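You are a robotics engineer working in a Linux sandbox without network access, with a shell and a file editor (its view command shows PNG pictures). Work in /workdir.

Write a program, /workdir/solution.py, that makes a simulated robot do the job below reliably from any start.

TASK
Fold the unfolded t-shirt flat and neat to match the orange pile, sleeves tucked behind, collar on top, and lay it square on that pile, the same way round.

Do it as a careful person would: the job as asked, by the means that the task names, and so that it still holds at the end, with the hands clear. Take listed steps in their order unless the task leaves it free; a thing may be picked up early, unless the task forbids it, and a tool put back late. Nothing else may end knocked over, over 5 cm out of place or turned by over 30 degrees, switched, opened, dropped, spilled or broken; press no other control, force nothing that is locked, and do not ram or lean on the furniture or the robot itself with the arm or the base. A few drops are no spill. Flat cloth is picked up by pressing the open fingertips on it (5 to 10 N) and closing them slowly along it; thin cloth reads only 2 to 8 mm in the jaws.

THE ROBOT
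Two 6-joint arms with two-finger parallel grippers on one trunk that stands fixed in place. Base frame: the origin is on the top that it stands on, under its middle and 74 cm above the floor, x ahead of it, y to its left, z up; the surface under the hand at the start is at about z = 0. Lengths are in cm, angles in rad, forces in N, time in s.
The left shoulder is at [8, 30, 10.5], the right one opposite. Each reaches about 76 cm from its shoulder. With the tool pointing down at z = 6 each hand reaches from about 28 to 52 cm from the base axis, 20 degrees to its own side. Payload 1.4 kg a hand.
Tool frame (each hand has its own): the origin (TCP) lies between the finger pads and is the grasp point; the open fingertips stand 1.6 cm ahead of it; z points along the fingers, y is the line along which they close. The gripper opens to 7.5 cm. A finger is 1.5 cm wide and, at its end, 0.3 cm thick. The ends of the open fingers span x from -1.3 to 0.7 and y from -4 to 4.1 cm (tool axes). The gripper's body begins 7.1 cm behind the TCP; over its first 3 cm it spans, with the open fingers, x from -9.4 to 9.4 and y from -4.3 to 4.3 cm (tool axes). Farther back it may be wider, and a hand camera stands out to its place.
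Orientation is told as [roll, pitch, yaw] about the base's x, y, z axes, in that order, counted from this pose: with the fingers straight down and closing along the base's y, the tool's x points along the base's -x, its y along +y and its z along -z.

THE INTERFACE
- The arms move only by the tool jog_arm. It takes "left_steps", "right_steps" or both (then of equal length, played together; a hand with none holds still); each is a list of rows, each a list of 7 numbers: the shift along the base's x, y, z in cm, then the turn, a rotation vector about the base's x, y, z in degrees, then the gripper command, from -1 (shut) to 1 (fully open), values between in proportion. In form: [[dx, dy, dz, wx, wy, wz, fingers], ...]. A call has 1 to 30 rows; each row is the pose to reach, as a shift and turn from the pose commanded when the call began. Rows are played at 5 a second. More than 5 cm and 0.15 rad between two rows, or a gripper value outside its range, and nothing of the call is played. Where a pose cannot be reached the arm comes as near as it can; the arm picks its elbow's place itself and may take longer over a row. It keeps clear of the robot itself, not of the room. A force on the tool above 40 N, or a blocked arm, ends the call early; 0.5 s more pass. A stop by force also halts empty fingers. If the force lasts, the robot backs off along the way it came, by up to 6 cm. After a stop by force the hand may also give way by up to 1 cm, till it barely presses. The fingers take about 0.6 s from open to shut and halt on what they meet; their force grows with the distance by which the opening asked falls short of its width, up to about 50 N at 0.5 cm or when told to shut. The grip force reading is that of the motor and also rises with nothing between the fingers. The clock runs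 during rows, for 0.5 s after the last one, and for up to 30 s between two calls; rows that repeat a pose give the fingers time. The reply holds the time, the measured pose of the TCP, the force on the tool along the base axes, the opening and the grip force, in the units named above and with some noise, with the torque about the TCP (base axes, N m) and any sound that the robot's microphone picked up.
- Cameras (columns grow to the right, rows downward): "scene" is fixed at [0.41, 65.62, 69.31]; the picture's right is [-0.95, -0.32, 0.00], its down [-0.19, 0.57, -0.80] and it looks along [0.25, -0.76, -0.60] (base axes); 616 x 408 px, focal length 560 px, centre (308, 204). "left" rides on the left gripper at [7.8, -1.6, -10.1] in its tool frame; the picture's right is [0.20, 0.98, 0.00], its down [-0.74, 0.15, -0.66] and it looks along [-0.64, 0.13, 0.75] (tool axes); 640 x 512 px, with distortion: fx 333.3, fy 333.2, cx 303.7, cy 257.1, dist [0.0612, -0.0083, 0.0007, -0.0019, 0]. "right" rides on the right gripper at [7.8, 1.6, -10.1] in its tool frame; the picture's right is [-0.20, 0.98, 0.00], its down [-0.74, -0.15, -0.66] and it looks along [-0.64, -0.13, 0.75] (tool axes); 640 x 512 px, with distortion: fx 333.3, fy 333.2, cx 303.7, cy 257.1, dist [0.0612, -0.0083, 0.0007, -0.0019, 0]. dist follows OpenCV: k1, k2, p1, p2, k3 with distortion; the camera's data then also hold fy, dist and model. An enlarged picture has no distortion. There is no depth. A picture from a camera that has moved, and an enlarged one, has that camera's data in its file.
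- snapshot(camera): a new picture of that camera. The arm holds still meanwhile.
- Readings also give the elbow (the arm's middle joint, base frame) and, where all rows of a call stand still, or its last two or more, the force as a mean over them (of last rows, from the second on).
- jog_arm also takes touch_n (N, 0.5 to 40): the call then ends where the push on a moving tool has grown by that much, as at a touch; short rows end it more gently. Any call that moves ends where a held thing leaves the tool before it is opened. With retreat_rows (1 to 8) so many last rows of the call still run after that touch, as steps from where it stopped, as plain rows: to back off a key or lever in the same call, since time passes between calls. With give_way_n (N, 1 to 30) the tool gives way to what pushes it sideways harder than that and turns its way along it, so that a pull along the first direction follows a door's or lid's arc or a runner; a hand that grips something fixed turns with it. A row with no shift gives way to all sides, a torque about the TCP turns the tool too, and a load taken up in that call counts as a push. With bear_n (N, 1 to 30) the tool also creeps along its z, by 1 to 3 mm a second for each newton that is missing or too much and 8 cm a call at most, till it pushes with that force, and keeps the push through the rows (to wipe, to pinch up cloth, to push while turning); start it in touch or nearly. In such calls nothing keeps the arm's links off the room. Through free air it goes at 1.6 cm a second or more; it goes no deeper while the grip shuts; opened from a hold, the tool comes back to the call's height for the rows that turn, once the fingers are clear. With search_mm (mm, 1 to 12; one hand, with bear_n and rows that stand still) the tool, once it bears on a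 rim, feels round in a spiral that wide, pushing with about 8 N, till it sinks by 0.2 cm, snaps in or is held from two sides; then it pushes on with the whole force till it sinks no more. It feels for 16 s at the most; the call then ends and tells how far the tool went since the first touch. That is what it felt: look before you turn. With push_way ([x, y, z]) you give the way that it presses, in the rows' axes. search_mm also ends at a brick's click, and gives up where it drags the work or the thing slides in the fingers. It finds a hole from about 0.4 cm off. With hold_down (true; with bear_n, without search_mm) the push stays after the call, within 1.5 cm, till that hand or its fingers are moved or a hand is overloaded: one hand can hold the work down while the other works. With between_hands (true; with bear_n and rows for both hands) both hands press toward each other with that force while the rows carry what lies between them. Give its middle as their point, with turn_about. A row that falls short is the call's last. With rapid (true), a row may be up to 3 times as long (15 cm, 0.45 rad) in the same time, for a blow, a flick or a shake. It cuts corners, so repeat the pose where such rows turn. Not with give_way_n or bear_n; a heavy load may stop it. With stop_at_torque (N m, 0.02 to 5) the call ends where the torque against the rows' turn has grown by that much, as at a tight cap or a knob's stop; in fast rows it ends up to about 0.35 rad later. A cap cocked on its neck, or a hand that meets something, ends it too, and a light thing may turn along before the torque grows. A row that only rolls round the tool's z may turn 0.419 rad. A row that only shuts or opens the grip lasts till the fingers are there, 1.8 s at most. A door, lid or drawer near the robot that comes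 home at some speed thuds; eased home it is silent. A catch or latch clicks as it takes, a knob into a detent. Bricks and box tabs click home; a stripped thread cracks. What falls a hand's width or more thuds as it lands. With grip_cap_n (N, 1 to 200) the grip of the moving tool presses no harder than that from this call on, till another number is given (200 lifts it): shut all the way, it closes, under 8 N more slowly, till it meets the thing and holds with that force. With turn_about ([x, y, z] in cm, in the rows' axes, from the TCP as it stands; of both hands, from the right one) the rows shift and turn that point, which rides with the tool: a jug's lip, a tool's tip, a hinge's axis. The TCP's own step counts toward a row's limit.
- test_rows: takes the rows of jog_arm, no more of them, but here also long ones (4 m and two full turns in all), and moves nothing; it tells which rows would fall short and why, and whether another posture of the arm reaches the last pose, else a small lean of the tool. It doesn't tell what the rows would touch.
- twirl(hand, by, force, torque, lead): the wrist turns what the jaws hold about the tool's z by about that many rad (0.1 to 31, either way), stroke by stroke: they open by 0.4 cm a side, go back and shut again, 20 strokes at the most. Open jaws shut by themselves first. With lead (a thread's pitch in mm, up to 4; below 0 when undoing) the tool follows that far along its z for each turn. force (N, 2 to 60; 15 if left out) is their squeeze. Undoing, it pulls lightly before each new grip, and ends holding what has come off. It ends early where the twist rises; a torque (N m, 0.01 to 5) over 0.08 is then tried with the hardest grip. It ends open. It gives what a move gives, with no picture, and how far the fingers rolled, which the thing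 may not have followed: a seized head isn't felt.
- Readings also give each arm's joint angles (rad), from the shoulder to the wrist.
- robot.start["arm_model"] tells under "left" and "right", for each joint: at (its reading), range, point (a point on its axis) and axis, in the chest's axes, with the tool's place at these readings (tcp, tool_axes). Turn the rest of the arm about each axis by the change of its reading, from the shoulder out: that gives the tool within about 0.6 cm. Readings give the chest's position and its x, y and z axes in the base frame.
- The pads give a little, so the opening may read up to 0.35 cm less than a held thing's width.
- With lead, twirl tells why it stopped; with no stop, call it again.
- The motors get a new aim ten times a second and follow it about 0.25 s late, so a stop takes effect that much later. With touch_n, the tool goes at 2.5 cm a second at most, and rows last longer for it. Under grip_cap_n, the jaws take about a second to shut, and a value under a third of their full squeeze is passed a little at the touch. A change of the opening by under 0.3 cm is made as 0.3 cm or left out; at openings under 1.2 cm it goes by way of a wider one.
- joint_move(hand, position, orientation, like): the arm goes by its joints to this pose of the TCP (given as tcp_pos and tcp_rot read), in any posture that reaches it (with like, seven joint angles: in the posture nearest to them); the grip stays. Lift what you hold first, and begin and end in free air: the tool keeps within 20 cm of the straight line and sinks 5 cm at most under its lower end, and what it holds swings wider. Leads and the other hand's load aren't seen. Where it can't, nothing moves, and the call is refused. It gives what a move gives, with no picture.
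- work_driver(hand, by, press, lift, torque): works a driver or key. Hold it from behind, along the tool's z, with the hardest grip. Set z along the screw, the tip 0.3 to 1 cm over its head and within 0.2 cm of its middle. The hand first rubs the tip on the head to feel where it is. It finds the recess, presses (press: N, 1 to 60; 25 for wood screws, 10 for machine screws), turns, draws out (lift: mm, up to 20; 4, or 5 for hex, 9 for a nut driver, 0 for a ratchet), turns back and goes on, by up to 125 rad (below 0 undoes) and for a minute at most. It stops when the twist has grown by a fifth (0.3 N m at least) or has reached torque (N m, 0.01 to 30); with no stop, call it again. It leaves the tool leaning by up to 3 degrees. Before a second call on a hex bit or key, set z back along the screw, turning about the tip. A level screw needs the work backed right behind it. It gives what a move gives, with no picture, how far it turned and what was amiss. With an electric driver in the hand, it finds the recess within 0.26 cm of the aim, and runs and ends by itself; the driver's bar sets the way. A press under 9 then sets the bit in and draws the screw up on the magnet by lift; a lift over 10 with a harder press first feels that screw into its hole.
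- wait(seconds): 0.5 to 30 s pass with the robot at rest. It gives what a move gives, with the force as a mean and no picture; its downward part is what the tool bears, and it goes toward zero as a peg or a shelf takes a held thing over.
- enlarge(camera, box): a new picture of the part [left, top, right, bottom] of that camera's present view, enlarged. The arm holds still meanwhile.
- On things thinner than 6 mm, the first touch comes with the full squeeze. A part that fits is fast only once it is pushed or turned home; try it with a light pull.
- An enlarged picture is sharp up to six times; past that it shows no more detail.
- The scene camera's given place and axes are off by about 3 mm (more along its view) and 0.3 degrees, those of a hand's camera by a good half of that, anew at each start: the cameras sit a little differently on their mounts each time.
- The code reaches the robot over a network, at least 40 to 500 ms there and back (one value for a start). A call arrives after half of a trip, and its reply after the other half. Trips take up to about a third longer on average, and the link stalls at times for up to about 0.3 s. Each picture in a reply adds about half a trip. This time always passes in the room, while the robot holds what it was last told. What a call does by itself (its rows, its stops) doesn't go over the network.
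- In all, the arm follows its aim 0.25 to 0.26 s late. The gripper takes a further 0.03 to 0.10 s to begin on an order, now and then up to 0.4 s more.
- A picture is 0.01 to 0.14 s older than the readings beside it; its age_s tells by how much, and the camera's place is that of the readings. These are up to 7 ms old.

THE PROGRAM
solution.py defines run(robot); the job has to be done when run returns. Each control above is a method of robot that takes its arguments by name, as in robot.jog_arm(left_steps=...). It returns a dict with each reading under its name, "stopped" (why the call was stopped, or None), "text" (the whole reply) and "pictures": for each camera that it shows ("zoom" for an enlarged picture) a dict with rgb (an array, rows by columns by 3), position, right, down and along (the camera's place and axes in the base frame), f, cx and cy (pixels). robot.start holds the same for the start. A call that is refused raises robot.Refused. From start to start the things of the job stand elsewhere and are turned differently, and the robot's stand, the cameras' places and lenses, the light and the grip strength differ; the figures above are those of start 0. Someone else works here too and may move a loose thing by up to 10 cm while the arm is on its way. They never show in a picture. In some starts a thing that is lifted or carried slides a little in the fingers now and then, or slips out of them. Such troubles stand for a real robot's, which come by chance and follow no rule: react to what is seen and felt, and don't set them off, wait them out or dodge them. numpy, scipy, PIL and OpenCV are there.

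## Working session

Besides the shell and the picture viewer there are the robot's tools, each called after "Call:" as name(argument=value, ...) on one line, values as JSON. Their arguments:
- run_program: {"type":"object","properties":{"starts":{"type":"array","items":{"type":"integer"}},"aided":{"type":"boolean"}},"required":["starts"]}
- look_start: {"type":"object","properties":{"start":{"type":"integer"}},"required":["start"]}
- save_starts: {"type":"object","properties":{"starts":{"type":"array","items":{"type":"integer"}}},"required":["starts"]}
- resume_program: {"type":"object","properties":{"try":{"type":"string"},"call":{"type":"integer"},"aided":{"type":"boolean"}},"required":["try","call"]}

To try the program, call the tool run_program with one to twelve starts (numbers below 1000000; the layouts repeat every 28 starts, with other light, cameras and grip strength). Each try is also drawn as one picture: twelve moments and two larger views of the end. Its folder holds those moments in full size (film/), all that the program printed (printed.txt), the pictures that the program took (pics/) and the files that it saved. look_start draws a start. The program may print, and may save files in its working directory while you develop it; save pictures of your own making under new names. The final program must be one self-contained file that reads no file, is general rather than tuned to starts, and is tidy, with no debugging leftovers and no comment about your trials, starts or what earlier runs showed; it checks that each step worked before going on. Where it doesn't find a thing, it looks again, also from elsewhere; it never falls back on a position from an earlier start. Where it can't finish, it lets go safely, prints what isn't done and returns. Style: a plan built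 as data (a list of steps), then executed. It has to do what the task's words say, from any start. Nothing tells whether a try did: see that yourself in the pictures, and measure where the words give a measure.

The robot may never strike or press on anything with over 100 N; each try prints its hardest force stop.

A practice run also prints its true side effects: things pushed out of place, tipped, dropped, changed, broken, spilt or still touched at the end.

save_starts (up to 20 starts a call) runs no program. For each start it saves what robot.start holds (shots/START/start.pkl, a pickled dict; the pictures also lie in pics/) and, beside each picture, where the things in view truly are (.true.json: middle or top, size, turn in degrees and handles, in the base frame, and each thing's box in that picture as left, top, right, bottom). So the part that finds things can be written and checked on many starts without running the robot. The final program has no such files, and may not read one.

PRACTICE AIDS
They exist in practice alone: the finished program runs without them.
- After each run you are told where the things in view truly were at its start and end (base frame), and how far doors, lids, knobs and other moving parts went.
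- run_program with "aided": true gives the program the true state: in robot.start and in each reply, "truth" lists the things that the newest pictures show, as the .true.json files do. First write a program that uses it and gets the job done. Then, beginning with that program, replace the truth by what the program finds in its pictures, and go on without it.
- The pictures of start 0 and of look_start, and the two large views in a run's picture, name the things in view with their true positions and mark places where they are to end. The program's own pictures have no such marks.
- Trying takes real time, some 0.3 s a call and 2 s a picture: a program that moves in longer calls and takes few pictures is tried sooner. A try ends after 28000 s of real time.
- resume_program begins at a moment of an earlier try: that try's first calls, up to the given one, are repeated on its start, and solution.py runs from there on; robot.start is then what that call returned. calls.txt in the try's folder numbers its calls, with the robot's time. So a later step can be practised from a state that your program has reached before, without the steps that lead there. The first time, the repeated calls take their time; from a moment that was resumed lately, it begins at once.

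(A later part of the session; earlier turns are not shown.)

View /tmp/m.png

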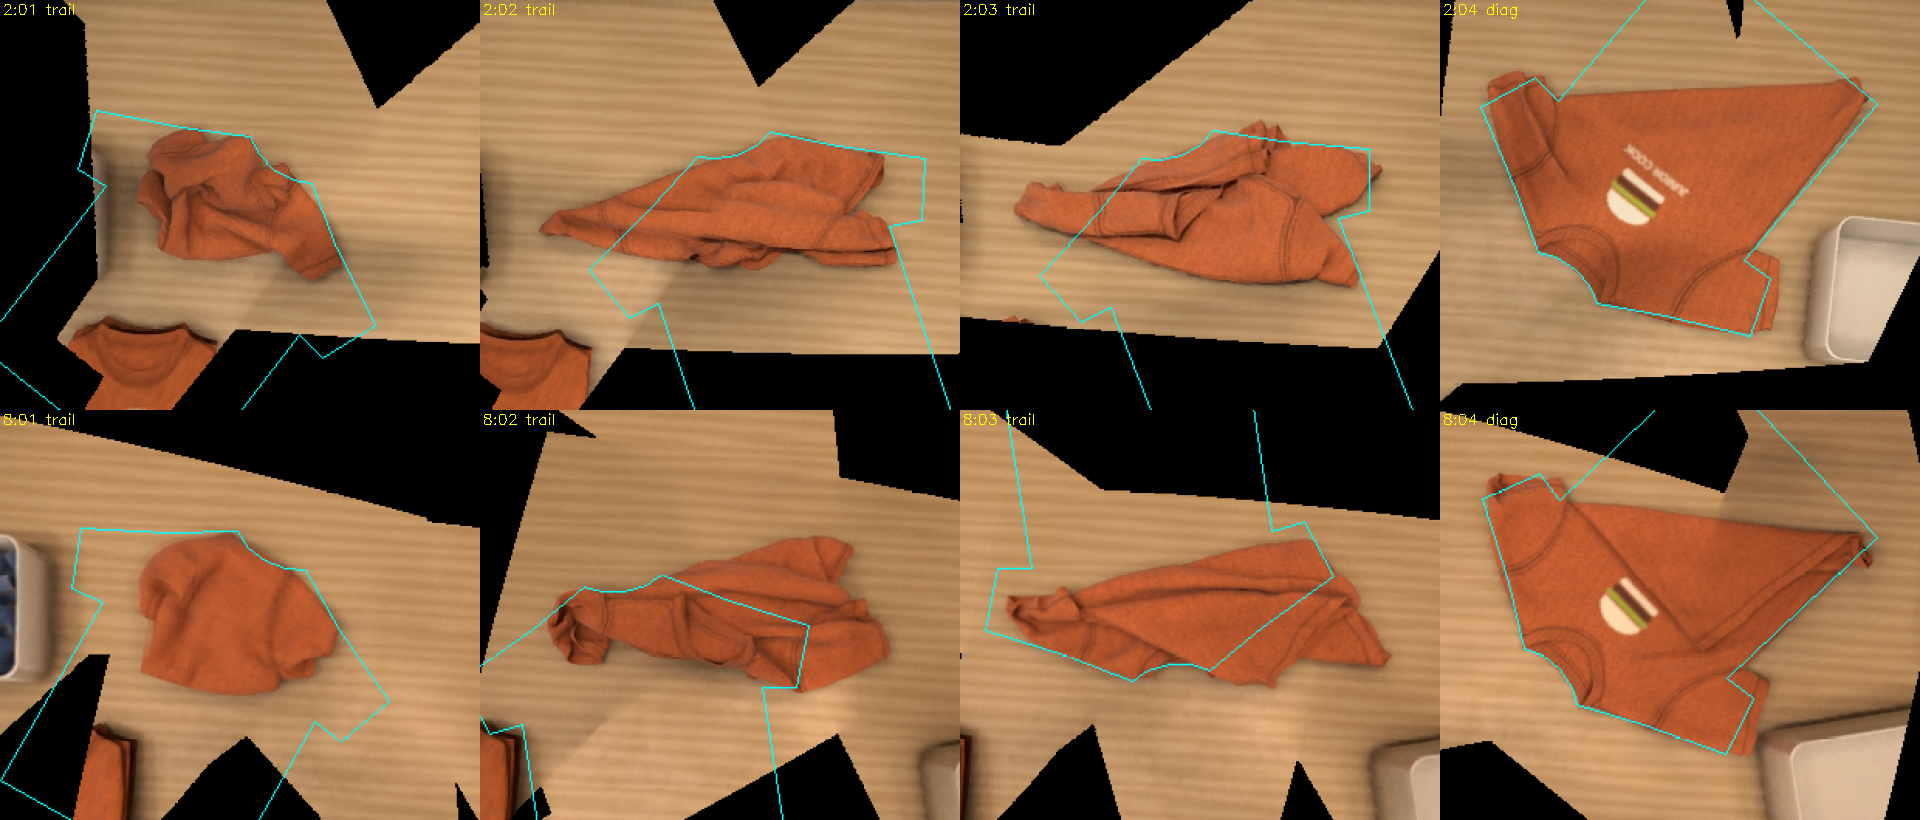

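```bash
cd /workdir; wc -l src/*.py; cat src/a_kin.py src/b_arms.py
```

```text
  135 src/a_kin.py
  221 src/b_arms.py
  250 src/c_view.py
  172 src/d_table.py
   71 src/e_shirt.py
   76 src/f_job.py
   52 src/x_dev.py
  977 total
"""Folds the crumpled t-shirt and lays it on the orange pile."""
from functools import cached_property

import cv2
import numpy as np
from scipy.ndimage import binary_fill_holes, map_coordinates
from scipy.optimize import least_squares
from scipy.spatial import cKDTree
from scipy.spatial.transform import Rotation as Rot


class Trouble(Exception):
    """A step did not work."""


def unit(deg):
    return np.array([np.cos(np.radians(deg)), np.sin(np.radians(deg))])


def bearing(v):
    return float(np.degrees(np.arctan2(v[1], v[0])))


def wrap(deg, period=360.0):
    return (deg + period / 2) % period - period / 2


def length(v):
    return np.linalg.norm(v, axis=-1)


def at(xy, z):
    return np.array([xy[0], xy[1], z], float)


def spun(points, deg):
    c, s = unit(deg)
    return np.asarray(points, float) @ np.array([[c, s], [-s, c]])


def axes(close, point=(0.0, 0.0, -1.0)):
    """Tool axes with the fingers along `point`, closing as nearly as may be along the bearing `close`."""
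    z = np.asarray(point, float) / length(point)
    y = at(unit(close), 0)
    y = y - z * (y @ z)
    y /= length(y)
    return np.c_[np.cross(y, z), y, z]


def turned(R, about, deg):
    return Rot.from_rotvec(np.asarray(about, float) * deg, degrees=True).as_matrix() @ R


# ------------------------------------------------------------------------------------------------ the arms

LEFT, RIGHT = "left", "right"
HANDS = (LEFT, RIGHT)
OTHER = {LEFT: RIGHT, RIGHT: LEFT}
SIDE = {LEFT: 1.0, RIGHT: -1.0}
FOOT = {h: np.array([6.0, 30.0 * SIDE[h], 10.5]) for h in HANDS}
UP = np.array([0.0, 0.0, 1.0])
DOWN = np.diag([-1.0, 1.0, -1.0])
LINKS, CRANK = np.array([26.4, 25.22, 7.4]), 0.24
TIP = np.array([4.4, 0.0, 18.23])           # the finger tips from the wrist, in tool axes
TIP_AHEAD = 1.6                             # the finger tips from the TCP
ERRORS = 12                                 # how many errors of an arm are calibrated
Q_LO = np.array([-2.55, -1.53, 0.04, -1.53, -1.53, -2.05])
Q_HI = np.array([2.55, 2.05, 3.05, 1.53, 1.53, 2.05])
# Balls (x, y, z, radius) that fill the left hand, from the finger tips in tool axes; the right one is its mirror image.
HAND_BALLS = np.array([[-4.4, 0, -18.2, 3.6], [-4.4, 0, -13.5, 3.4], [-7.5, 3, -9.5, 2.6], [-7.5, -3, -9.5, 2.6],
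                       [-2, 3, -9.2, 2.6], [-2, -3, -9.2, 2.6], [4, -0.8, -12.2, 1.6], [8.5, -1.7, -12.3, 2.1],
                       [-1.2, 0, -5.0, 1.8]])
RADII = np.r_[4.5, 4.0, 4.0, 5.0, 5.0, 4.0, 4.0, 4.0, 3.9, HAND_BALLS[:, 3]]


def wrist_axes(W):
    """Tool axes in the arm's own plane for rows of (pitch, roll, spin)."""
    return Rot.from_euler("YXZ", W).as_matrix() @ DOWN


class Arm:
    """One arm's kinematics. `error` holds by how much its six joints are misread, and shifts of its hand and foot."""

    def __init__(self, h):
        self.h, self.foot, self.error = h, FOOT[h], np.zeros(ERRORS)

    def chain(self, Q):
        """Shoulder, elbow and both wrist joints; the slopes of the links; the turn of the arm's plane."""
        slope = np.c_[Q[:, 1], Q[:, 1] + Q[:, 2] - CRANK, Q[:, 1:4].sum(1)]
        plane = Rot.from_euler("z", Q[:, :1]).as_matrix()
        out = plane[:, None, :, 0]
        limbs = (np.sin(slope)[..., None] * out + np.cos(slope)[..., None] * UP) * LINKS[:, None]
        return self.foot + np.cumsum(np.concatenate([2 * out, limbs], 1), 1), slope, plane

    def pose(self, Q, error=None):
        """The true finger tips and tool axes for joint readings, or for rows of readings or of errors."""
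        error = self.error if error is None else error
        true = Q + error[..., :6]
        rows = np.atleast_2d(true)
        joints, slope, plane = self.chain(rows)
        R = plane @ wrist_axes(np.c_[slope[:, 2] - np.pi, rows[:, 4:]])
        tip = joints[:, 3] + R @ TIP + (plane @ error[..., 6:9, None])[..., 0] + error[..., 9:]
        return (tip, R) if true.ndim == 2 else (tip[0], R[0])

    def read_pose(self, Q):
        return self.pose(Q, np.zeros(ERRORS))

    def balls(self, Q):
        """The middles of balls that fill the arm and its hand, for rows of joint readings."""
        Q = np.atleast_2d(Q)
        joints, slope, plane = self.chain(Q + self.error[:6])
        shoulder, elbow, fore, wrist = joints.transpose(1, 0, 2)
        toward = lambda angle: np.sin(angle)[:, None] * plane[:, :, 0] + np.cos(angle)[:, None] * UP
        crank = elbow + 6.0 * toward(slope[:, 1] - 1.33)
        arm = [shoulder, (2 * shoulder + elbow) / 3, (shoulder + 2 * elbow) / 3, elbow, (2 * crank + elbow) / 3,
               (2 * crank + fore) / 3, (crank + 2 * fore) / 3, fore, wrist + 6.0 * toward(slope[:, 2] - np.pi / 2)]
        tip, R = self.pose(Q)
        hand = tip[:, None] + (HAND_BALLS[:, :3] * [1, SIDE[self.h], 1]) @ R.transpose(0, 2, 1)
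        return np.concatenate([np.stack(arm, 1), hand], 1)

    def joints_for(self, tip, W):
        """Joint readings that put the finger tips at `tip` for rows of wrist angles, and by how much they fall short."""
        offset = wrist_axes(W) @ TIP + self.error[6:9]
        d = tip - self.foot - self.error[9:]
        far = np.hypot(d[0], d[1])
        aside = np.arcsin(np.clip(offset[:, 1] / far, -1, 1))
        last = W[:, 0] + np.pi
        r = far * np.cos(aside) - offset[:, 0] - 2.0 - LINKS[2] * np.sin(last)
        z = d[2] - offset[:, 2] - LINKS[2] * np.cos(last)
        c = np.clip((r * r + z * z - LINKS[0] ** 2 - LINKS[1] ** 2) / (2 * LINKS[0] * LINKS[1]), -1, 1)
        bend = np.arccos(c)
        lift = np.arctan2(r, z) - np.arctan2(LINKS[1] * np.sin(bend), LINKS[0] + LINKS[1] * c)
        Q = np.c_[np.arctan2(d[1], d[0]) - aside, lift, bend + CRANK, last - lift - bend - CRANK, W[:, 1:]]
        short = np.maximum(0, np.hypot(r, z) + 0.6 - LINKS[0] - LINKS[1]) + np.maximum(0, np.abs(offset[:, 1]) + 1 - far)
        return Q - self.error[:6], short


class Arms:
    """Plans and plays the moves of both arms, clear of each other and of the room."""

    def __init__(self, robot):
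        self.robot, self.last = robot, robot.start
        self.arm = {h: Arm(h) for h in HANDS}
        self.gap = {h: 7.5 for h in HANDS}
        self.walls = (70.0, -44.0)           # largest x, smallest y
        self.room = None                     # distance to the nearest thing that stands on the table, at given points
        self.rng = np.random.default_rng(0)

    def joints(self, h):
        j = self.last[h + "_joint angles"]
        return np.array([-SIDE[h] * j[0], j[1], j[3], j[4], SIDE[h] * (j[5] - np.pi / 2), SIDE[h] * j[6]])

    def pose(self, h):
        return self.arm[h].pose(self.joints(h))

    def tip(self, h):
        return self.pose(h)[0]

    def balls(self, h, q=None):
        return self.arm[h].balls(self.joints(h) if q is None else q)[0]

    def holds(self, h):
        return self.gap[h] == 0 and self.last[h + "_finger_gap"] > 0.1

    def crowding(self, balls, others):
        """By how many cm, summed, each row of balls comes too near the room or the other arm."""
        x, y, z = balls[:, 1:].transpose(2, 0, 1)
        r = RADII[1:]
        short = np.maximum(0, r + 1.2 - z) + np.maximum(0, x + r + 1 - self.walls[0])
        short += np.maximum(0, self.walls[1] + r + 1 - y) + np.maximum(0, r + 7 - np.hypot(np.maximum(x, 0), y))
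        if self.room:
            short += np.maximum(0, r + 0.8 - np.hypot(self.room(balls[:, 1:, :2]), np.maximum(0, z - TUB_HEIGHT)))
        own = length(balls[:, 9:, None] - balls[:, None, :3]) - RADII[9:, None] - RADII[:3]
        apart = length(balls[:, 3:, None] - others[3:]) - RADII[3:, None] - RADII[3:]
        return short.sum(1) + np.maximum(0, 1.0 - own.min((1, 2))) + 2 * np.maximum(0, 3.0 - apart.min((1, 2)))

    def solve(self, h, tip, want, others=None, near=None, level=False, stiff=(1.0, 1.0)):
        """Joint angles that bring the finger tips to `tip` with axes like `want`; also their cost and their fault."""
        arm, others = self.arm[h], self.balls(OTHER[h]) if others is None else others
        if near is None:
            best = Rot.from_matrix(turned(want, UP, -bearing(tip - arm.foot)) @ DOWN).as_euler("YXZ")
        else:
            true = near + arm.error[:6]
            best = np.r_[true[1:4].sum() - np.pi, true[4:]]
        for spread in (0.6, 0.4, 0.2, 0.1, 0.04, 0.015) if near is None else (0.2, 0.1, 0.04, 0.015):
            W = best + np.r_[np.zeros((1, 3)), self.rng.standard_normal((140, 3)) * spread]
            W[:, 1:] = np.clip(W[:, 1:] - arm.error[4:6], Q_LO[4:] + 0.04, Q_HI[4:] - 0.04) + arm.error[4:6]
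            Q, fault = arm.joints_for(tip, W)
            fault += 20 * np.maximum(0, np.maximum(Q_LO + 0.04 - Q, Q - Q_HI + 0.04)).sum(1)
            fault += self.crowding(arm.balls(Q), others)
            R = arm.pose(Q)[1]
            cost = fault + stiff[0] * (1 - R[:, :, 2] @ want[:, 2]) + stiff[1] * (1 - R[:, :, 1] @ want[:, 1])
            if level:
                cost += 60 * R[:, 2, 1] ** 2
            if near is not None:
                cost += 0.1 * ((Q - near) ** 2).sum(1)
            i = int(np.argmin(cost))
            best = W[i]
        return np.clip(Q[i], Q_LO + 0.02, Q_HI - 0.02), cost[i], fault[i]

    def jog(self, rows, **options):
        steps = {h + "_steps": np.array(r, float).tolist() for h, r in rows.items()}
        self.last = self.robot.jog_arm(**steps, **options)

    def rows(self, h, Q):
        """Rows for jog_arm from where the hand is through the joint angles Q, each within the allowed step."""
        tip0, R0 = self.arm[h].read_pose(self.joints(h))
        shift, turn, rows = np.zeros(3), Rot.identity(), []
        for tip, R in zip(*self.arm[h].read_pose(Q)):
            step = tip - tip0 - TIP_AHEAD * (R[:, 2] - R0[:, 2]) - shift
            shift = shift + step * min(1, 4.9 / max(length(step), 1e-9))
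            step = (Rot.from_matrix(R @ R0.T) * turn.inv()).as_rotvec()
            turn = Rot.from_rotvec(step * min(1, 0.148 / max(length(step), 1e-9))) * turn
            rows.append([*shift, *turn.as_rotvec(degrees=True), self.gap[h] / 3.75 - 1])
        return rows

    def play(self, paths, speed, hold=0, **options):
        """Moves through rows of joint angles, cut into even steps, at `speed` cm/s at most. False if it was stopped."""
        ways = {h: np.vstack([self.joints(h), Q]) for h, Q in paths.items()}
        n = len(next(iter(ways.values())))
        along = lambda Q, t: np.stack([np.interp(t, np.arange(n), q) for q in Q.T], 1)
        fine = np.linspace(0, n - 1, 12 * (n - 1) + 1)
        need = np.full(len(fine) - 1, 1e-6)
        for h, Q in ways.items():
            tip, R = self.arm[h].pose(along(Q, fine))
            turn = Rot.from_matrix(R[1:] @ R[:-1].transpose(0, 2, 1)).magnitude()
            need = np.maximum(need, np.maximum(length(np.diff(tip, axis=0)) * 5 / speed, turn / 0.135))
        clock = np.r_[0, np.cumsum(need)]
        times = np.interp(np.linspace(0, clock[-1], int(np.ceil(clock[-1])) + 1)[1:], clock, fine)
        times = np.r_[times, times[-1:].repeat(hold)]
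        for part in np.array_split(times, int(np.ceil(len(times) / 30))):
            self.jog({h: self.rows(h, along(Q, part)) for h, Q in ways.items()}, **options)
            if self.last["stopped"]:
                return False
        return True

    def route(self, keys, start=None, stiff=(1.0, 1.0)):
        """Joint angles along straight lines through keys {hand: (tip, axes)}, and the worst fault on the way."""
        q = {h: self.joints(h) for h in HANDS} | (start or {})
        was = {h: self.arm[h].pose(q[h]) for h in keys[0]}
        paths, worst = {h: [] for h in was}, 0.0
        for key in keys:
            spin = {h: Rot.from_matrix(key[h][1] @ was[h][1].T).as_rotvec() for h in was}
            n = int(max(max(length(key[h][0] - was[h][0]) / 6, length(spin[h]) / 0.4) for h in was)) + 1
            for t in np.arange(1, n + 1) / n:
                for h, (tip, R) in was.items():
                    want = Rot.from_rotvec(spin[h] * t).as_matrix() @ R
                    q[h], _, fault = self.solve(h, tip + t * (key[h][0] - tip), want,
                                                self.balls(OTHER[h], q[OTHER[h]]), q[h], stiff=stiff)
                    paths[h].append(q[h])
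                worst = max(worst, fault)
            was = key
        return paths, worst

    def carry(self, keys, speed=15.0, hold=0, stiff=(1.0, 1.0), **options):
        paths, worst = self.route(keys, stiff=stiff)
        if worst > 4.0:
            raise Trouble("a move would not keep clear")
        if not self.play(paths, speed, hold, **options):
            raise Trouble("a move was stopped: " + str(self.last["stopped"]))

    def reach(self, h, goal, speed=24.0, hold=0):
        """Goes by the joints through free air, by way of one more posture where the direct way is not clear."""
        arm, start, others = self.arm[h], self.joints(h), self.balls(OTHER[h])
        ends = arm.pose(np.array([start, goal]))[0]
        t = np.linspace(0, 1, 9)[1:, None]
        vias = np.r_[np.zeros((1, 6)), self.rng.standard_normal((150, 6)) * [0.4, 0.4, 0.4, 0.4, 0.2, 0.1]]
        vias = np.clip((start + goal) / 2 + vias, Q_LO + 0.04, Q_HI - 0.04)
        costs = []
        for via in vias:
            Q = np.r_[start + t * (via - start), via + t * (goal - via)]
            tips = arm.pose(Q)[0]
            floor = np.minimum((ends[:, 2] - 1 + 0.7 * length(tips[:, None, :2] - ends[:, :2])).min(1), TRAVEL_HEIGHT)
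            fault = (self.crowding(arm.balls(Q), others) + np.maximum(0, floor - tips[:, 2])).sum()
            costs.append(fault + 3 * (length(via - start) + length(goal - via)))
            if fault == 0 and len(costs) == 1:
                break
        if not self.play({h: [vias[int(np.argmin(costs))], goal]}, speed, hold):
            raise Trouble("the arm was stopped on its way")

    def go(self, h, tip, close, point=(0.0, 0.0, -1.0), hold=0):
        options = [self.solve(h, np.asarray(tip, float), axes(c, point)) for c in (close, close + 180)]
        self.reach(h, min(options, key=lambda o: o[1])[0], hold=hold)

    def park(self, h):
        self.go(h, (32, 36 * SIDE[h], 22), 90)

    def open(self, hands, gap=3.0):
        self.gap.update({h: gap for h in hands})
        self.jog({h: [[0, 0, 0, 0, 0, 0, gap / 3.75 - 1]] for h in hands})

    def shift(self, hands, by, speed=15.0):
        self.carry([{h: (self.tip(h) + by, self.pose(h)[1]) for h in hands}], speed)

    def let_go(self, hands, up=9.0, gap=3.0):
        self.open(hands, gap)
        self.shift(hands, UP * up, 20.0)

    def grasp_plan(self, h, tip, close, others=None, turn=0.0):
        """Cost, fault and posture of the best pinch that closes along `close` and may then turn by `turn` degrees."""
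        options = []
        for c in (close, close + 180):
            q, cost, fault = self.solve(h, tip, axes(c), others, level=True)
            options.append((cost + max(0, abs(q[5] + np.radians(turn)) - 1.7), fault, q))
        return min(options, key=lambda o: o[0])

    def pair_plan(self, spots):
        """Postures in which both hands pinch their (place, closing bearing) at once."""
        q, fault, others = {}, 0.0, np.full((len(RADII), 3), 500.0)
        for h in (RIGHT, LEFT, RIGHT, LEFT):
            was = fault
            _, fault, q[h] = self.grasp_plan(h, at(spots[h][0], 1.2), spots[h][1], others)
            others = self.balls(h, q[h])
        return q, max(was, fault)

    def hover(self, postures, gap, height=7.0):
        """Brings open hands down from above to these postures."""
        for h, q in postures.items():
            tip, R = self.arm[h].pose(q)
            self.gap[h] = gap
            self.reach(h, self.solve(h, tip + UP * height, R, near=q)[0])
        self.play({h: [q] for h, q in postures.items()}, 12.0, hold=1)

    def pinch(self, spots, gap=3.5, z=0.0, turn=0.0):
        """Pinches cloth at spots {hand: (place, closing bearing)}, pressing on it as the fingers shut."""
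        if len(spots) == 2:
            postures, fault = self.pair_plan(spots)
        else:
            (h, (xy, close)), = spots.items()
            _, fault, q = self.grasp_plan(h, at(xy, z + 1.2), close, turn=turn)
            postures = {h: q}
        if fault > 1.5:
            raise Trouble("the place to pinch is out of reach")
        for wider in (0.0, 0.8, 1.6):
            empty = {h: postures[h] for h in HANDS if h in postures and not self.holds(h)}
            self.hover(empty, gap + wider, 3.0 if wider else 7.0)
            self.press_and_shut(list(empty))
            if all(self.holds(h) for h in postures):
                return
            self.open([h for h in postures if not self.holds(h)], gap + wider)
        raise Trouble("the pinch caught nothing")

    def press_and_shut(self, hands, force=7.0):
        steps = [1.0] * 5 + [0.75, 0.5, 0.0]
        rows = {h: [[0, 0, 0, 0, 0, 0, self.gap[h] * s / 3.75 - 1] for s in steps] for h in hands}
        self.jog(rows, bear_n=force, push_way=[0, 0, -1])
        self.gap.update({h: 0 for h in hands})

    def swung(self, h, tip):
        """The finger tips at `tip`, with the axes that the hand has there if its wrist stays as it is."""
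        was, R = self.pose(h)
        return tip, turned(R, UP, bearing(tip - FOOT[h]) - bearing(was - FOOT[h]))


TUB_HEIGHT = 7.0
TRAVEL_HEIGHT = 12.0
```

```bash
cd /workdir; cat src/c_view.py src/d_table.py
```

```text
# ------------------------------------------------------------------------------------------------ pictures

CAMERA_AT = np.array([7.8, -1.6, -11.7])    # the left hand's camera from the finger tips, and its right, down and along
CAMERA_AXES = np.array([[0.202, 0.979, 0.0], [-0.738, 0.152, -0.657], [-0.643, 0.133, 0.754]])
# Where the nearly shut left hand hides its own camera's view, in focal lengths from the picture's centre.
FINGERS = np.array([(-0.09, -0.21), (0.09, -0.21), (0.46, 0.24), (0.48, 0.44), (0.68, 0.5), (0.75, 0.9), (-0.75, 0.9),
                    (-0.66, 0.5), (-0.53, 0.3), (-0.45, 0.17)])
LOOKING_GAP = 1.3
CELL, MAP_LO, MAP_SHAPE = 0.2, np.array([-8.0, -66.0]), (410, 850)
GRID = MAP_LO + CELL * np.stack(np.indices(MAP_SHAPE), -1)


def sample(image, xy, order=1):
    """Values of a map of the table at places in cm."""
    return map_coordinates(image, np.moveaxis((xy - MAP_LO) / CELL, -1, 0), order=order, mode="nearest")


def blur(image, cm):
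    return cv2.GaussianBlur(image.astype(np.float32), (0, 0), cm / CELL)


def depth(mask):
    """How far each cell lies inside the mask, in cm."""
    return cv2.distanceTransform(mask.astype(np.uint8), cv2.DIST_L2, 5) * CELL


def grown(mask, cm):
    return depth(~mask) <= cm if cm > 0 else depth(mask) > -cm


def blobs(mask, least):
    """The connected parts of a mask with at least that many square cm, largest first."""
    _, labels, stats, _ = cv2.connectedComponentsWithStats(mask.astype(np.uint8))
    order = 1 + np.argsort(-stats[1:, 4])
    return [labels == i for i in order if stats[i, 4] * CELL ** 2 >= least]


class Picture:
    """A picture, its colours sorted into table, orange cloth and the rest, and the place of its camera."""

    def __init__(self, data, arm=None, q=None):
        self.data, self.arm, self.q = data, arm, q
        self.rgb = cv2.GaussianBlur(data["rgb"].astype(np.float32), (0, 0), 0.8) + 2
        red, yellow = (np.log(self.rgb[..., i] / self.rgb[..., i + 1]) for i in (0, 1))
        light = self.rgb[..., 0]
        woody = (np.abs(red - 0.22) < 0.14) & (np.abs(yellow - 0.37) < 0.13) & (light > 70)
        hue = [np.median(c[woody]) for c in (red, yellow, light)] if woody.sum() > 3000 else (0.22, 0.36, 160.0)
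        self.wood = (np.abs(red - hue[0]) < 0.09) & (np.abs(yellow - hue[1] - 0.03) < 0.12) & (light > 0.5 * hue[2])
        self.orange = np.clip(0.5 + (red - hue[0] - 0.2) / 0.4, 0, 1) * (yellow > 0.12 + 0.3 * red) * (light > 35)
        self.clear = np.ones(light.shape, np.uint8)
        if arm:
            cv2.fillPoly(self.clear, [np.int32((FINGERS * [SIDE[arm.h], 1]) * data["f"] + [data["cx"], data["cy"]])], 0)
        self.light = np.log(self.rgb.mean(2))
        self.place(arm.error if arm else np.zeros(6))

    def placings(self, errors):
        """The camera's place and axes for rows of errors: of the arm that carries it, or else of its mount."""
        eye, read = self.data["position"], np.array([self.data[k] for k in ("right", "down", "along")])
        if not self.arm:
            return eye + errors[:, 3:], read @ Rot.from_rotvec(errors[:, :3]).as_matrix()
        tip, R = self.arm.read_pose(self.q)
        tips, turn = self.arm.pose(self.q, errors)
        return tips + turn @ (R.T @ (eye - tip)), read @ R @ turn.transpose(0, 2, 1)

    def place(self, error):
        self.error = error
        self.eye, self.axes = (a[0] for a in self.placings(error[None]))

    def hide(self, balls, radii):
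        """Marks the parts of the picture that these balls of the arms hide."""
        for u, v, ahead, r in zip(*self.pixels(balls), (balls - self.eye) @ self.axes[2], radii):
            if ahead > 2 * r and u != -9:
                cv2.circle(self.clear, (int(u), int(v)), int(self.data["f"] * (r + 1.5) / ahead), 0, -1)

    def rays(self, xy):
        return (np.c_[xy, np.zeros(len(xy))] - self.eye) @ self.axes.T

    def landings(self, rays, errors):
        """Where rays of the camera meet the table, for each row of errors."""
        eye, frame = self.placings(errors)
        d = rays @ frame
        return eye[:, None, :2] - d[..., :2] * eye[:, None, 2:] / np.minimum(d[..., 2:], -1)

    def pixels(self, points):
        d = (points - self.eye).astype(np.float32) @ self.axes.T.astype(np.float32)
        x, y = (d[..., i] / np.maximum(d[..., 2], 1e-2) for i in (0, 1))
        k1, k2, p1, p2, _ = map(float, self.data.get("dist", np.zeros(5)))
        r = np.minimum(x * x + y * y, 3)
        s = 1 + r * (k1 + k2 * r)
        u = self.data["cx"] + self.data["f"] * (x * s + 2 * p1 * x * y + p2 * (r + 2 * x * x))
        v = self.data["cy"] + self.data.get("fy", self.data["f"]) * (y * s + 2 * p2 * x * y + p1 * (r + 2 * y * y))
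        return np.where(r < 3, u, -9).astype(np.float32), np.where(r < 3, v, -9).astype(np.float32)

    def from_above(self, *layers, z=0.0):
        """The layers as maps of the level plane at height z."""
        u, v = self.pixels(np.dstack([GRID, np.full(MAP_SHAPE, z)]))
        return [cv2.remap(layer.astype(np.float32), u, v, cv2.INTER_LINEAR) for layer in layers]

    def grain(self):
        """The grain of the wood as a map, and where it shows."""
        light, wood = self.from_above(self.light, self.wood)
        wood = grown(wood > 0.9, -0.6) & (length(GRID - self.eye[:2]) < 2.2 * self.eye[2])
        fine, broad = (blur(light * wood, cm) / (blur(wood, cm) + 1e-6) for cm in (0.2, 0.9))
        wood = grown(wood, -0.5)
        return np.clip(fine - broad, -0.06, 0.06) * wood, wood

    @cached_property
    def spots(self):
        """Rays to spots of bare table, in no order, and the grain there."""
        grain, wood = self.grain()
        some = np.random.default_rng(0).permutation(np.count_nonzero(wood))[::5]
        return self.rays(GRID[wood][some]), grain[wood][some]


class Grain:
    """A map of the table's grain. Laying a hand's pictures onto it tells where that hand truly is."""

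    def __init__(self, pictures):
        self.total, self.count = np.zeros(MAP_SHAPE, np.float32), np.zeros(MAP_SHAPE, np.float32)
        self.rng = np.random.default_rng(1)
        for picture in pictures:
            self.add(picture)

    def add(self, picture):
        grain, wood = picture.grain()
        self.total += grain
        self.count += wood
        self.mean, self.known = self.total / np.maximum(self.count, 1), np.minimum(self.count, 1)

    def overlap(self, picture):
        rays, grain = picture.spots
        inside = sample(self.known, picture.landings(rays, picture.error[None])[0], 0) > 0
        return rays[inside], grain[inside]

    def fit(self, pictures, around, spread, tries):
        """The error of the arm, within `spread` of `around`, that lays the pictures best; also how well."""
        spots = [(p, *self.overlap(p)) for p in pictures]
        spots = [s for s in spots if len(s[1]) > 500]
        if not spots:
            return around, 0.0

        def compare(x, n, order=1):
            n //= len(spots)
            places = np.concatenate([p.landings(rays[:n], around + x @ spread) for p, rays, _ in spots], 1)
            seen = np.concatenate([grain[:n] for _, _, grain in spots])
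            return sample(self.mean, places, order), seen * sample(self.known, places, order)

        def likeness(x, n, order=1):
            a, b = compare(x, n, order)
            return (a * b).sum(1) / np.sqrt((a * a).sum(1) * (b * b).sum(1) + 1e-9)

        def misfit(x):
            return np.c_[np.subtract(*compare(x, 3000)) / 0.04, x]

        guesses = np.r_[np.zeros((1, len(spread))), self.rng.standard_normal((tries, len(spread)))]
        rough = np.concatenate([likeness(g, 700, 0) for g in np.array_split(guesses, 1 + tries // 500)])
        fits = np.array([descend(misfit, g) for g in guesses[np.argsort(-rough)[:1 + tries // 500]]])
        scores = likeness(fits, 3000)
        return around + fits[np.argmax(scores)] @ spread, float(scores.max())

    def align(self, picture, wide=1.0):
        """Corrects the place of one picture; False if it does not lie well on the map."""
        picture.place(picture.arm.error)
        error, score = self.fit([picture], picture.arm.error, POSTURE_ERROR * wide, int(300 * wide ** 2))
        if score > 0.8:
            picture.place(error)
        return score > 0.8


POSTURE_ERROR = np.diag([0.004, 0.004, 0.005, 0.008, 0.008, 0.008, 0.25, 0.25, 0.25, 0, 0, 0])[:9]
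MOUNT_ERROR = np.array([0.005, 0.005, 0.005, 0.4, 0.4, 0.4])


def descend(misfit, x, rounds=8):
    """Least squares by Gauss-Newton steps; `misfit` takes rows of unknowns."""
    for _ in range(rounds):
        r = misfit(x + np.r_[np.zeros((1, len(x))), 0.02 * np.eye(len(x))])
        J = (r[1:] - r[0]) / 0.02
        x = x - np.linalg.solve(J @ J.T, J @ r[0])
    return x


def arm_error_spread(arm):
    """How the errors of an arm are spread: several degrees at the wrist, but under a cm at the finger tips."""
    q = np.array([0, 0.6, 1.3, 1.24, 0, 0])
    sizes = np.r_[np.radians([1.2, 1.4, 1.4, 3.0, 2.4, 3.2]), 0.25, 0.2, 0.25, 0.5, 0.35, 0.35]
    moves = (arm.pose(q, np.diag(sizes) * 0.01)[0] - arm.read_pose(q)[0]) / 0.01 / [1.0, 0.6, 0.6]
    return np.linalg.cholesky(np.linalg.inv(np.eye(ERRORS) + moves @ moves.T)).T * sizes


def calibrate(arms, scenes, pictures):
    """Finds the errors of both arms and of the scene camera from pictures of the table. Returns the grain's map."""
    spread, grain = arm_error_spread(arms[0]), Grain(scenes)
    own = {arm: slice(6 + i * ERRORS, 6 + (i + 1) * ERRORS) for i, arm in enumerate(arms)}
    for arm in arms:
        taken = [p for p in pictures if p.arm is arm]
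        seeds = [np.zeros(ERRORS)] + [grain.fit([p], np.zeros(ERRORS), spread, 1500)[0] for p in taken]
        arm.error = max((grain.fit(taken, seed, 0.5 * spread, 1000) for seed in seeds), key=lambda fit: fit[1])[0]
    for wide in (2.0, 1.5, 1.0):
        ties = [(p, grain.overlap(p)[0][:40]) for p in pictures if grain.align(p, wide)]
        if min(sum(p.arm is arm for p, _ in ties) for arm in arms) < 2:
            raise Trouble("the hands' pictures do not match the scene camera's")
        ties = [(p, rays, scenes[0].rays(p.landings(rays, p.error[None])[0])) for p, rays in ties]

        def misfit(x):
            apart = [p.landings(rays, x[:, own[p.arm]] @ spread)
                     - scenes[0].landings(seen, x[:, :6] * MOUNT_ERROR) for p, rays, seen in ties]
            apart = [d.reshape(len(x), -1) / max(0.5, 1.6 * np.sqrt(np.mean(d[0] ** 2))) for d in apart]
            return np.concatenate(apart + [x], 1)

        x = descend(misfit, np.zeros(6 + 2 * ERRORS))
        for arm in arms:
            arm.error = x[own[arm]] @ spread
        for scene in scenes:
            scene.place(x[:6] * MOUNT_ERROR)
        grain = Grain(scenes)
    for picture in sorted(pictures, key=lambda p: -len(grain.overlap(p)[0])):
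        if grain.align(picture) or len(grain.overlap(picture)[0]) <= 500:
            grain.add(picture)
    return grain


def view_posture(arms, h, places, side=None):
    """A posture from which the hand's camera sees as many of the places on the table as steeply as may be."""
    arm, others, mirror = arms.arm[h], arms.balls(OTHER[h]), np.array([1, SIDE[h], 1])
    points = np.c_[places, np.zeros(len(places))][arms.rng.permutation(len(places))[:80]]
    window = np.zeros((200, 200), np.uint8)
    window[27:173, 13:187] = 1
    cv2.fillPoly(window, [np.int32(100 + 100 * FINGERS * mirror[1::-1])], 0)
    window = 1 / (1 + np.exp(-(depth(window > 0) - depth(window == 0)) / CELL / 2 + 2))
    found = []
    for sign in (1, 0, -1) if side is None else (side,):
        mean = np.array([np.radians(bearing(places.mean(0) - arm.foot[:2])), 0, 1.3, 1.4, -0.4 * sign, 1.5 * sign])
        spread = np.array([0.5, 0.3, 0.4, 0.2, 0.4, 0.4])
        for _ in range(10):
            Q = np.clip(mean + spread * arms.rng.standard_normal((300, 6)), Q_LO + 0.08, Q_HI - 0.08)
            Q[:, 1] = np.maximum(Q[:, 1], -0.35)
            tip, R = arm.pose(Q)
            rays = points - (tip + R @ (CAMERA_AT * mirror))[:, None]
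            d = rays @ R @ (CAMERA_AXES * mirror).T
            u, v = np.clip(100 + 100 * d[..., :2] / np.maximum(d[..., 2:], 1), 0, 199).astype(int).transpose(2, 0, 1)
            slant = length(rays[..., :2]) / np.maximum(-rays[..., 2], 1)
            cost = -100 * (window[v, u] * np.exp(-0.5 * slant ** 2)).mean(1) + 0.5 * length(Q - arms.joints(h))
            cost += 5 * (np.maximum(0, 18 - tip[:, 2]) + arms.crowding(arm.balls(Q), others))
            order = np.argsort(cost)[:25]
            mean, spread = Q[order].mean(0), Q[order].std(0) * 1.3 + 1e-3
        found.append((cost[order[0]], Q[order[0]]))
    return min(found, key=lambda f: f[0])[1]


# ------------------------------------------------------------------------------------------------ the table

PILE_HEIGHT = 4.2
# For each picture of the survey: the hand, the middle and size of what it looks at, and the side that its camera is on.
SURVEY = [(LEFT, (52, 55), (30, 56), None), (LEFT, (22, 62), (34, 44), None), (RIGHT, (50, 0), (30, 50), 0),
          (RIGHT, (50, 5), (30, 36), 1), (RIGHT, (50, 0), (30, 36), -1), (RIGHT, (46, -2), None, 0),
          (RIGHT, (22, -14), (28, 50), None), (LEFT, (22, 48), (32, 40), None), (LEFT, (26, 12), (30, 50), None),
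          (LEFT, (50, 10), (30, 50), 0), (LEFT, (48, 5), (30, 36), 1), (LEFT, (48, 15), (30, 36), -1),
          (LEFT, (46, 12), None, 0), (LEFT, (46, 12), None, 1), (LEFT, (46, 12), None, -1)]


def filled(polygon):
    """The cells inside a polygon."""
    corners = np.int32(np.round((polygon - MAP_LO)[:, ::-1] / CELL * 16))
    return cv2.fillPoly(np.zeros(MAP_SHAPE, np.uint8), [corners], 1, shift=4) > 0


def outline(mask):
    contours = cv2.findContours(mask.astype(np.uint8), cv2.RETR_EXTERNAL, cv2.CHAIN_APPROX_NONE)[0]
    return MAP_LO + CELL * max(contours, key=len)[:, 0, ::-1]


def area(mask):
    return np.count_nonzero(mask) * CELL ** 2


class Box:
    """A rectangle on the table: its middle, the bearing of its length, and its length and width."""

    def __init__(self, middle, heading, size):
        self.middle, self.heading, self.size = np.asarray(middle, float), heading, np.asarray(size, float)

    @classmethod
    def around(cls, mask, toward):
        """The box whose sides fit the mask's outline best, headed as nearly as may be to the bearing `toward`."""
        edge = outline(mask)

        def sides(heading):
            points = spun(edge, -heading)
            lo, hi = np.percentile(points, [6, 94], axis=0)
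            return np.minimum(np.minimum(np.abs(points - lo), np.abs(points - hi)).min(1), 1.0).mean(), heading, lo, hi

        _, heading, lo, hi = min((sides(toward + turn) for turn in np.arange(-45, 45, 0.5)), key=lambda s: s[0])
        return cls(spun((lo + hi) / 2, heading), heading, hi - lo)

    def outside(self, points):
        """Places given along and across the box, in the base frame."""
        return self.middle + spun(points, self.heading)

    def inside(self, points):
        return spun(points - self.middle, -self.heading)

    def corners(self):
        return self.outside(np.array([(1, 1), (1, -1), (-1, -1), (-1, 1)]) * self.size / 2)

    def cells(self, margin=0.0):
        return filled(Box(self.middle, self.heading, self.size + 2 * margin).corners())


class View:
    """The level plane at height z, put together from pictures; each place mostly from the one that sees it steepest."""

    def __init__(self, pictures, z=0.5):
        total, weight = 0.0, np.full(MAP_SHAPE, 1e-12)
        for p in pictures:
            colours, clear = p.from_above(np.dstack([p.data["rgb"], p.orange]), p.clear, z=z)
            w = np.minimum(depth(clear > 0.9), 3.0) * np.exp(-4 * (length(GRID - p.eye[:2]) / (p.eye[2] - z)) ** 2)
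            total, weight = total + colours * w[..., None], weight + w
        self.rgb, self.seen = total[..., :3] / weight[..., None], weight > 0.015
        self.orange = (total[..., 3] / weight > 0.5) & self.seen
        self.cloth = grown(grown(binary_fill_holes(self.orange), -0.5), 0.5)
        self.print = self.cloth & ~self.orange & self.seen & (self.rgb[..., 1] > 0.7 * self.rgb[..., 0])


class Table:
    """Looks at the table with the hands' cameras, and keeps track of where it is bare and where the pile lies."""

    def __init__(self, arms):
        self.arms, self.grain, self.pile = arms, None, None
        self.clearance = None                # how far each place lies from the things on the table

    def snapshot(self, h):
        arms = self.arms
        picture = Picture(arms.robot.snapshot(camera=h)["pictures"][h], arms.arm[h], arms.joints(h))
        if self.grain:
            self.grain.align(picture)
        picture.hide(np.r_[arms.balls(OTHER[h]), arms.balls(h)[:4]], np.r_[RADII, RADII[:4]])
        return picture

    def picture_from(self, h, q):
        self.arms.gap[h] = LOOKING_GAP
        self.arms.reach(h, q, hold=2)
        return self.snapshot(h)

    def survey(self):
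        """Calibrates the arms, maps the bare table, and finds the pile. Returns where the shirt lies."""
        arms, pictures, scenes = self.arms, [], []
        self.grain = None
        for i, (h, middle, size, side) in enumerate(SURVEY):
            if size:
                q = view_posture(arms, h, GRID[Box(middle, 0, size).cells()], side)
            else:
                q = arms.solve(h, at(middle, 17), axes(90 + 80 * side + bearing(middle - FOOT[h][:2])))[0]
            pictures.append(self.picture_from(h, q))
            if h == RIGHT and SURVEY[i + 1][0] == LEFT:
                arms.park(RIGHT)
            if i % 6 == 1 or i == len(SURVEY) - 1:
                scenes.append(Picture(arms.robot.snapshot(camera="scene")["pictures"]["scene"]))
        self.grain = calibrate([arms.arm[h] for h in HANDS], scenes, pictures)
        view = View(pictures, PILE_HEIGHT)
        found = sorted(blobs(view.cloth, 80)[:2], key=lambda b: area(b & view.print))
        if len(found) < 2:
            raise Trouble("the shirt and the pile are not both in sight")
        self.map_room(scenes + pictures, found[0])
        self.pile = Box.around(found[1], bearing(GRID[found[1]].mean(0) - GRID[found[1] & view.print].mean(0)))
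        return GRID[found[0]].mean(0)

    def map_room(self, pictures, heap):
        bare = np.zeros(MAP_SHAPE, bool)
        for p in pictures:
            wood = p.from_above(p.wood)[0] > 0.9
            bare |= grown(grown(wood, -0.6), 0.6) & (length(GRID - p.eye[:2]) < 2 * p.eye[2])
        free = grown(grown(grown(bare & ~grown(heap, 2.0), 1.0), -6.0), 3.5)
        self.clearance = depth(free) - depth(~free)
        self.arms.room = lambda xy: np.maximum(sample(self.clearance, xy), 0)
        self.arms.walls = (np.percentile(GRID[free][:, 0], 99.5) - 1, np.percentile(GRID[free][:, 1], 0.5) - 2)

    def find(self, guess, z, apart_from=None):
        """Takes pictures until the cloth that lies near the cells `guess` is wholly in them.

        Returns their view of the level z, the cloth's silhouette in it, and the pictures."""
        pictures, wanted = [], guess
        for _ in range(6):
            pictures.append(self.picture_from(LEFT, view_posture(self.arms, LEFT, GRID[wanted])))
            view = View(pictures, z)
            found = blobs(view.cloth if apart_from is None else view.cloth & ~apart_from, 80)
            found = [b for b in found if area(b & grown(guess, 4.0 * len(pictures))) > 40]
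            wanted = (grown(found[0], 1.0) if found else grown(guess, 4.0 * len(pictures))) & ~view.seen
            if found and area(wanted) < 0.5:
                return view, found[0], pictures
            wanted = grown(wanted, 3.0) | (guess & ~view.seen) if wanted.any() else guess
        raise Trouble("the cloth that was looked for is not in sight")

    def find_shirt(self, guess, z=0.6):
        return self.find(guess, z, self.pile.cells(3.0))[:2]

    def find_stack(self, guess, height, apart_from=None):
        """A view of the top of a flat-sided stack, and the place that the stack takes."""
        view, top, pictures = self.find(guess.cells(5.0), height, apart_from)
        foot = View(pictures, 0.0)
        return view, blobs(top & (foot.cloth | ~foot.seen), 0)[0]

    def find_pile(self):
        view, mask = self.find_stack(self.pile, PILE_HEIGHT)
        if area(view.print & mask) < 5:
            raise Trouble("the pile's print does not show")
        self.pile = Box.around(mask, bearing(GRID[mask].mean(0) - GRID[view.print & mask].mean(0)))

    def place(self, footprint, reaches, headings):
        """The frame in which a footprint lies clearest of things, with each (hand, point, distance) within reach."""
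        origins = GRID[100:390:5, 250:650:5].reshape(-1, 1, 2)
        options = []
        for heading in headings:
            clearance = sample(self.clearance, origins + spun(footprint, heading))
            cost = np.maximum(0, 4 - clearance.min(1)) ** 2 + 0.001 * (heading - np.mean(headings)) ** 2
            for h, point, most in reaches:
                far = length(origins[:, 0] + spun(point, heading) - FOOT[h][:2])
                cost += np.maximum(0, far + 3 - most) ** 2 + np.maximum(0, 21 - far) ** 2
            options.append((cost.min(), Box(origins[np.argmin(cost), 0], heading, (0, 0))))
        return min(options, key=lambda o: o[0])[1]
```

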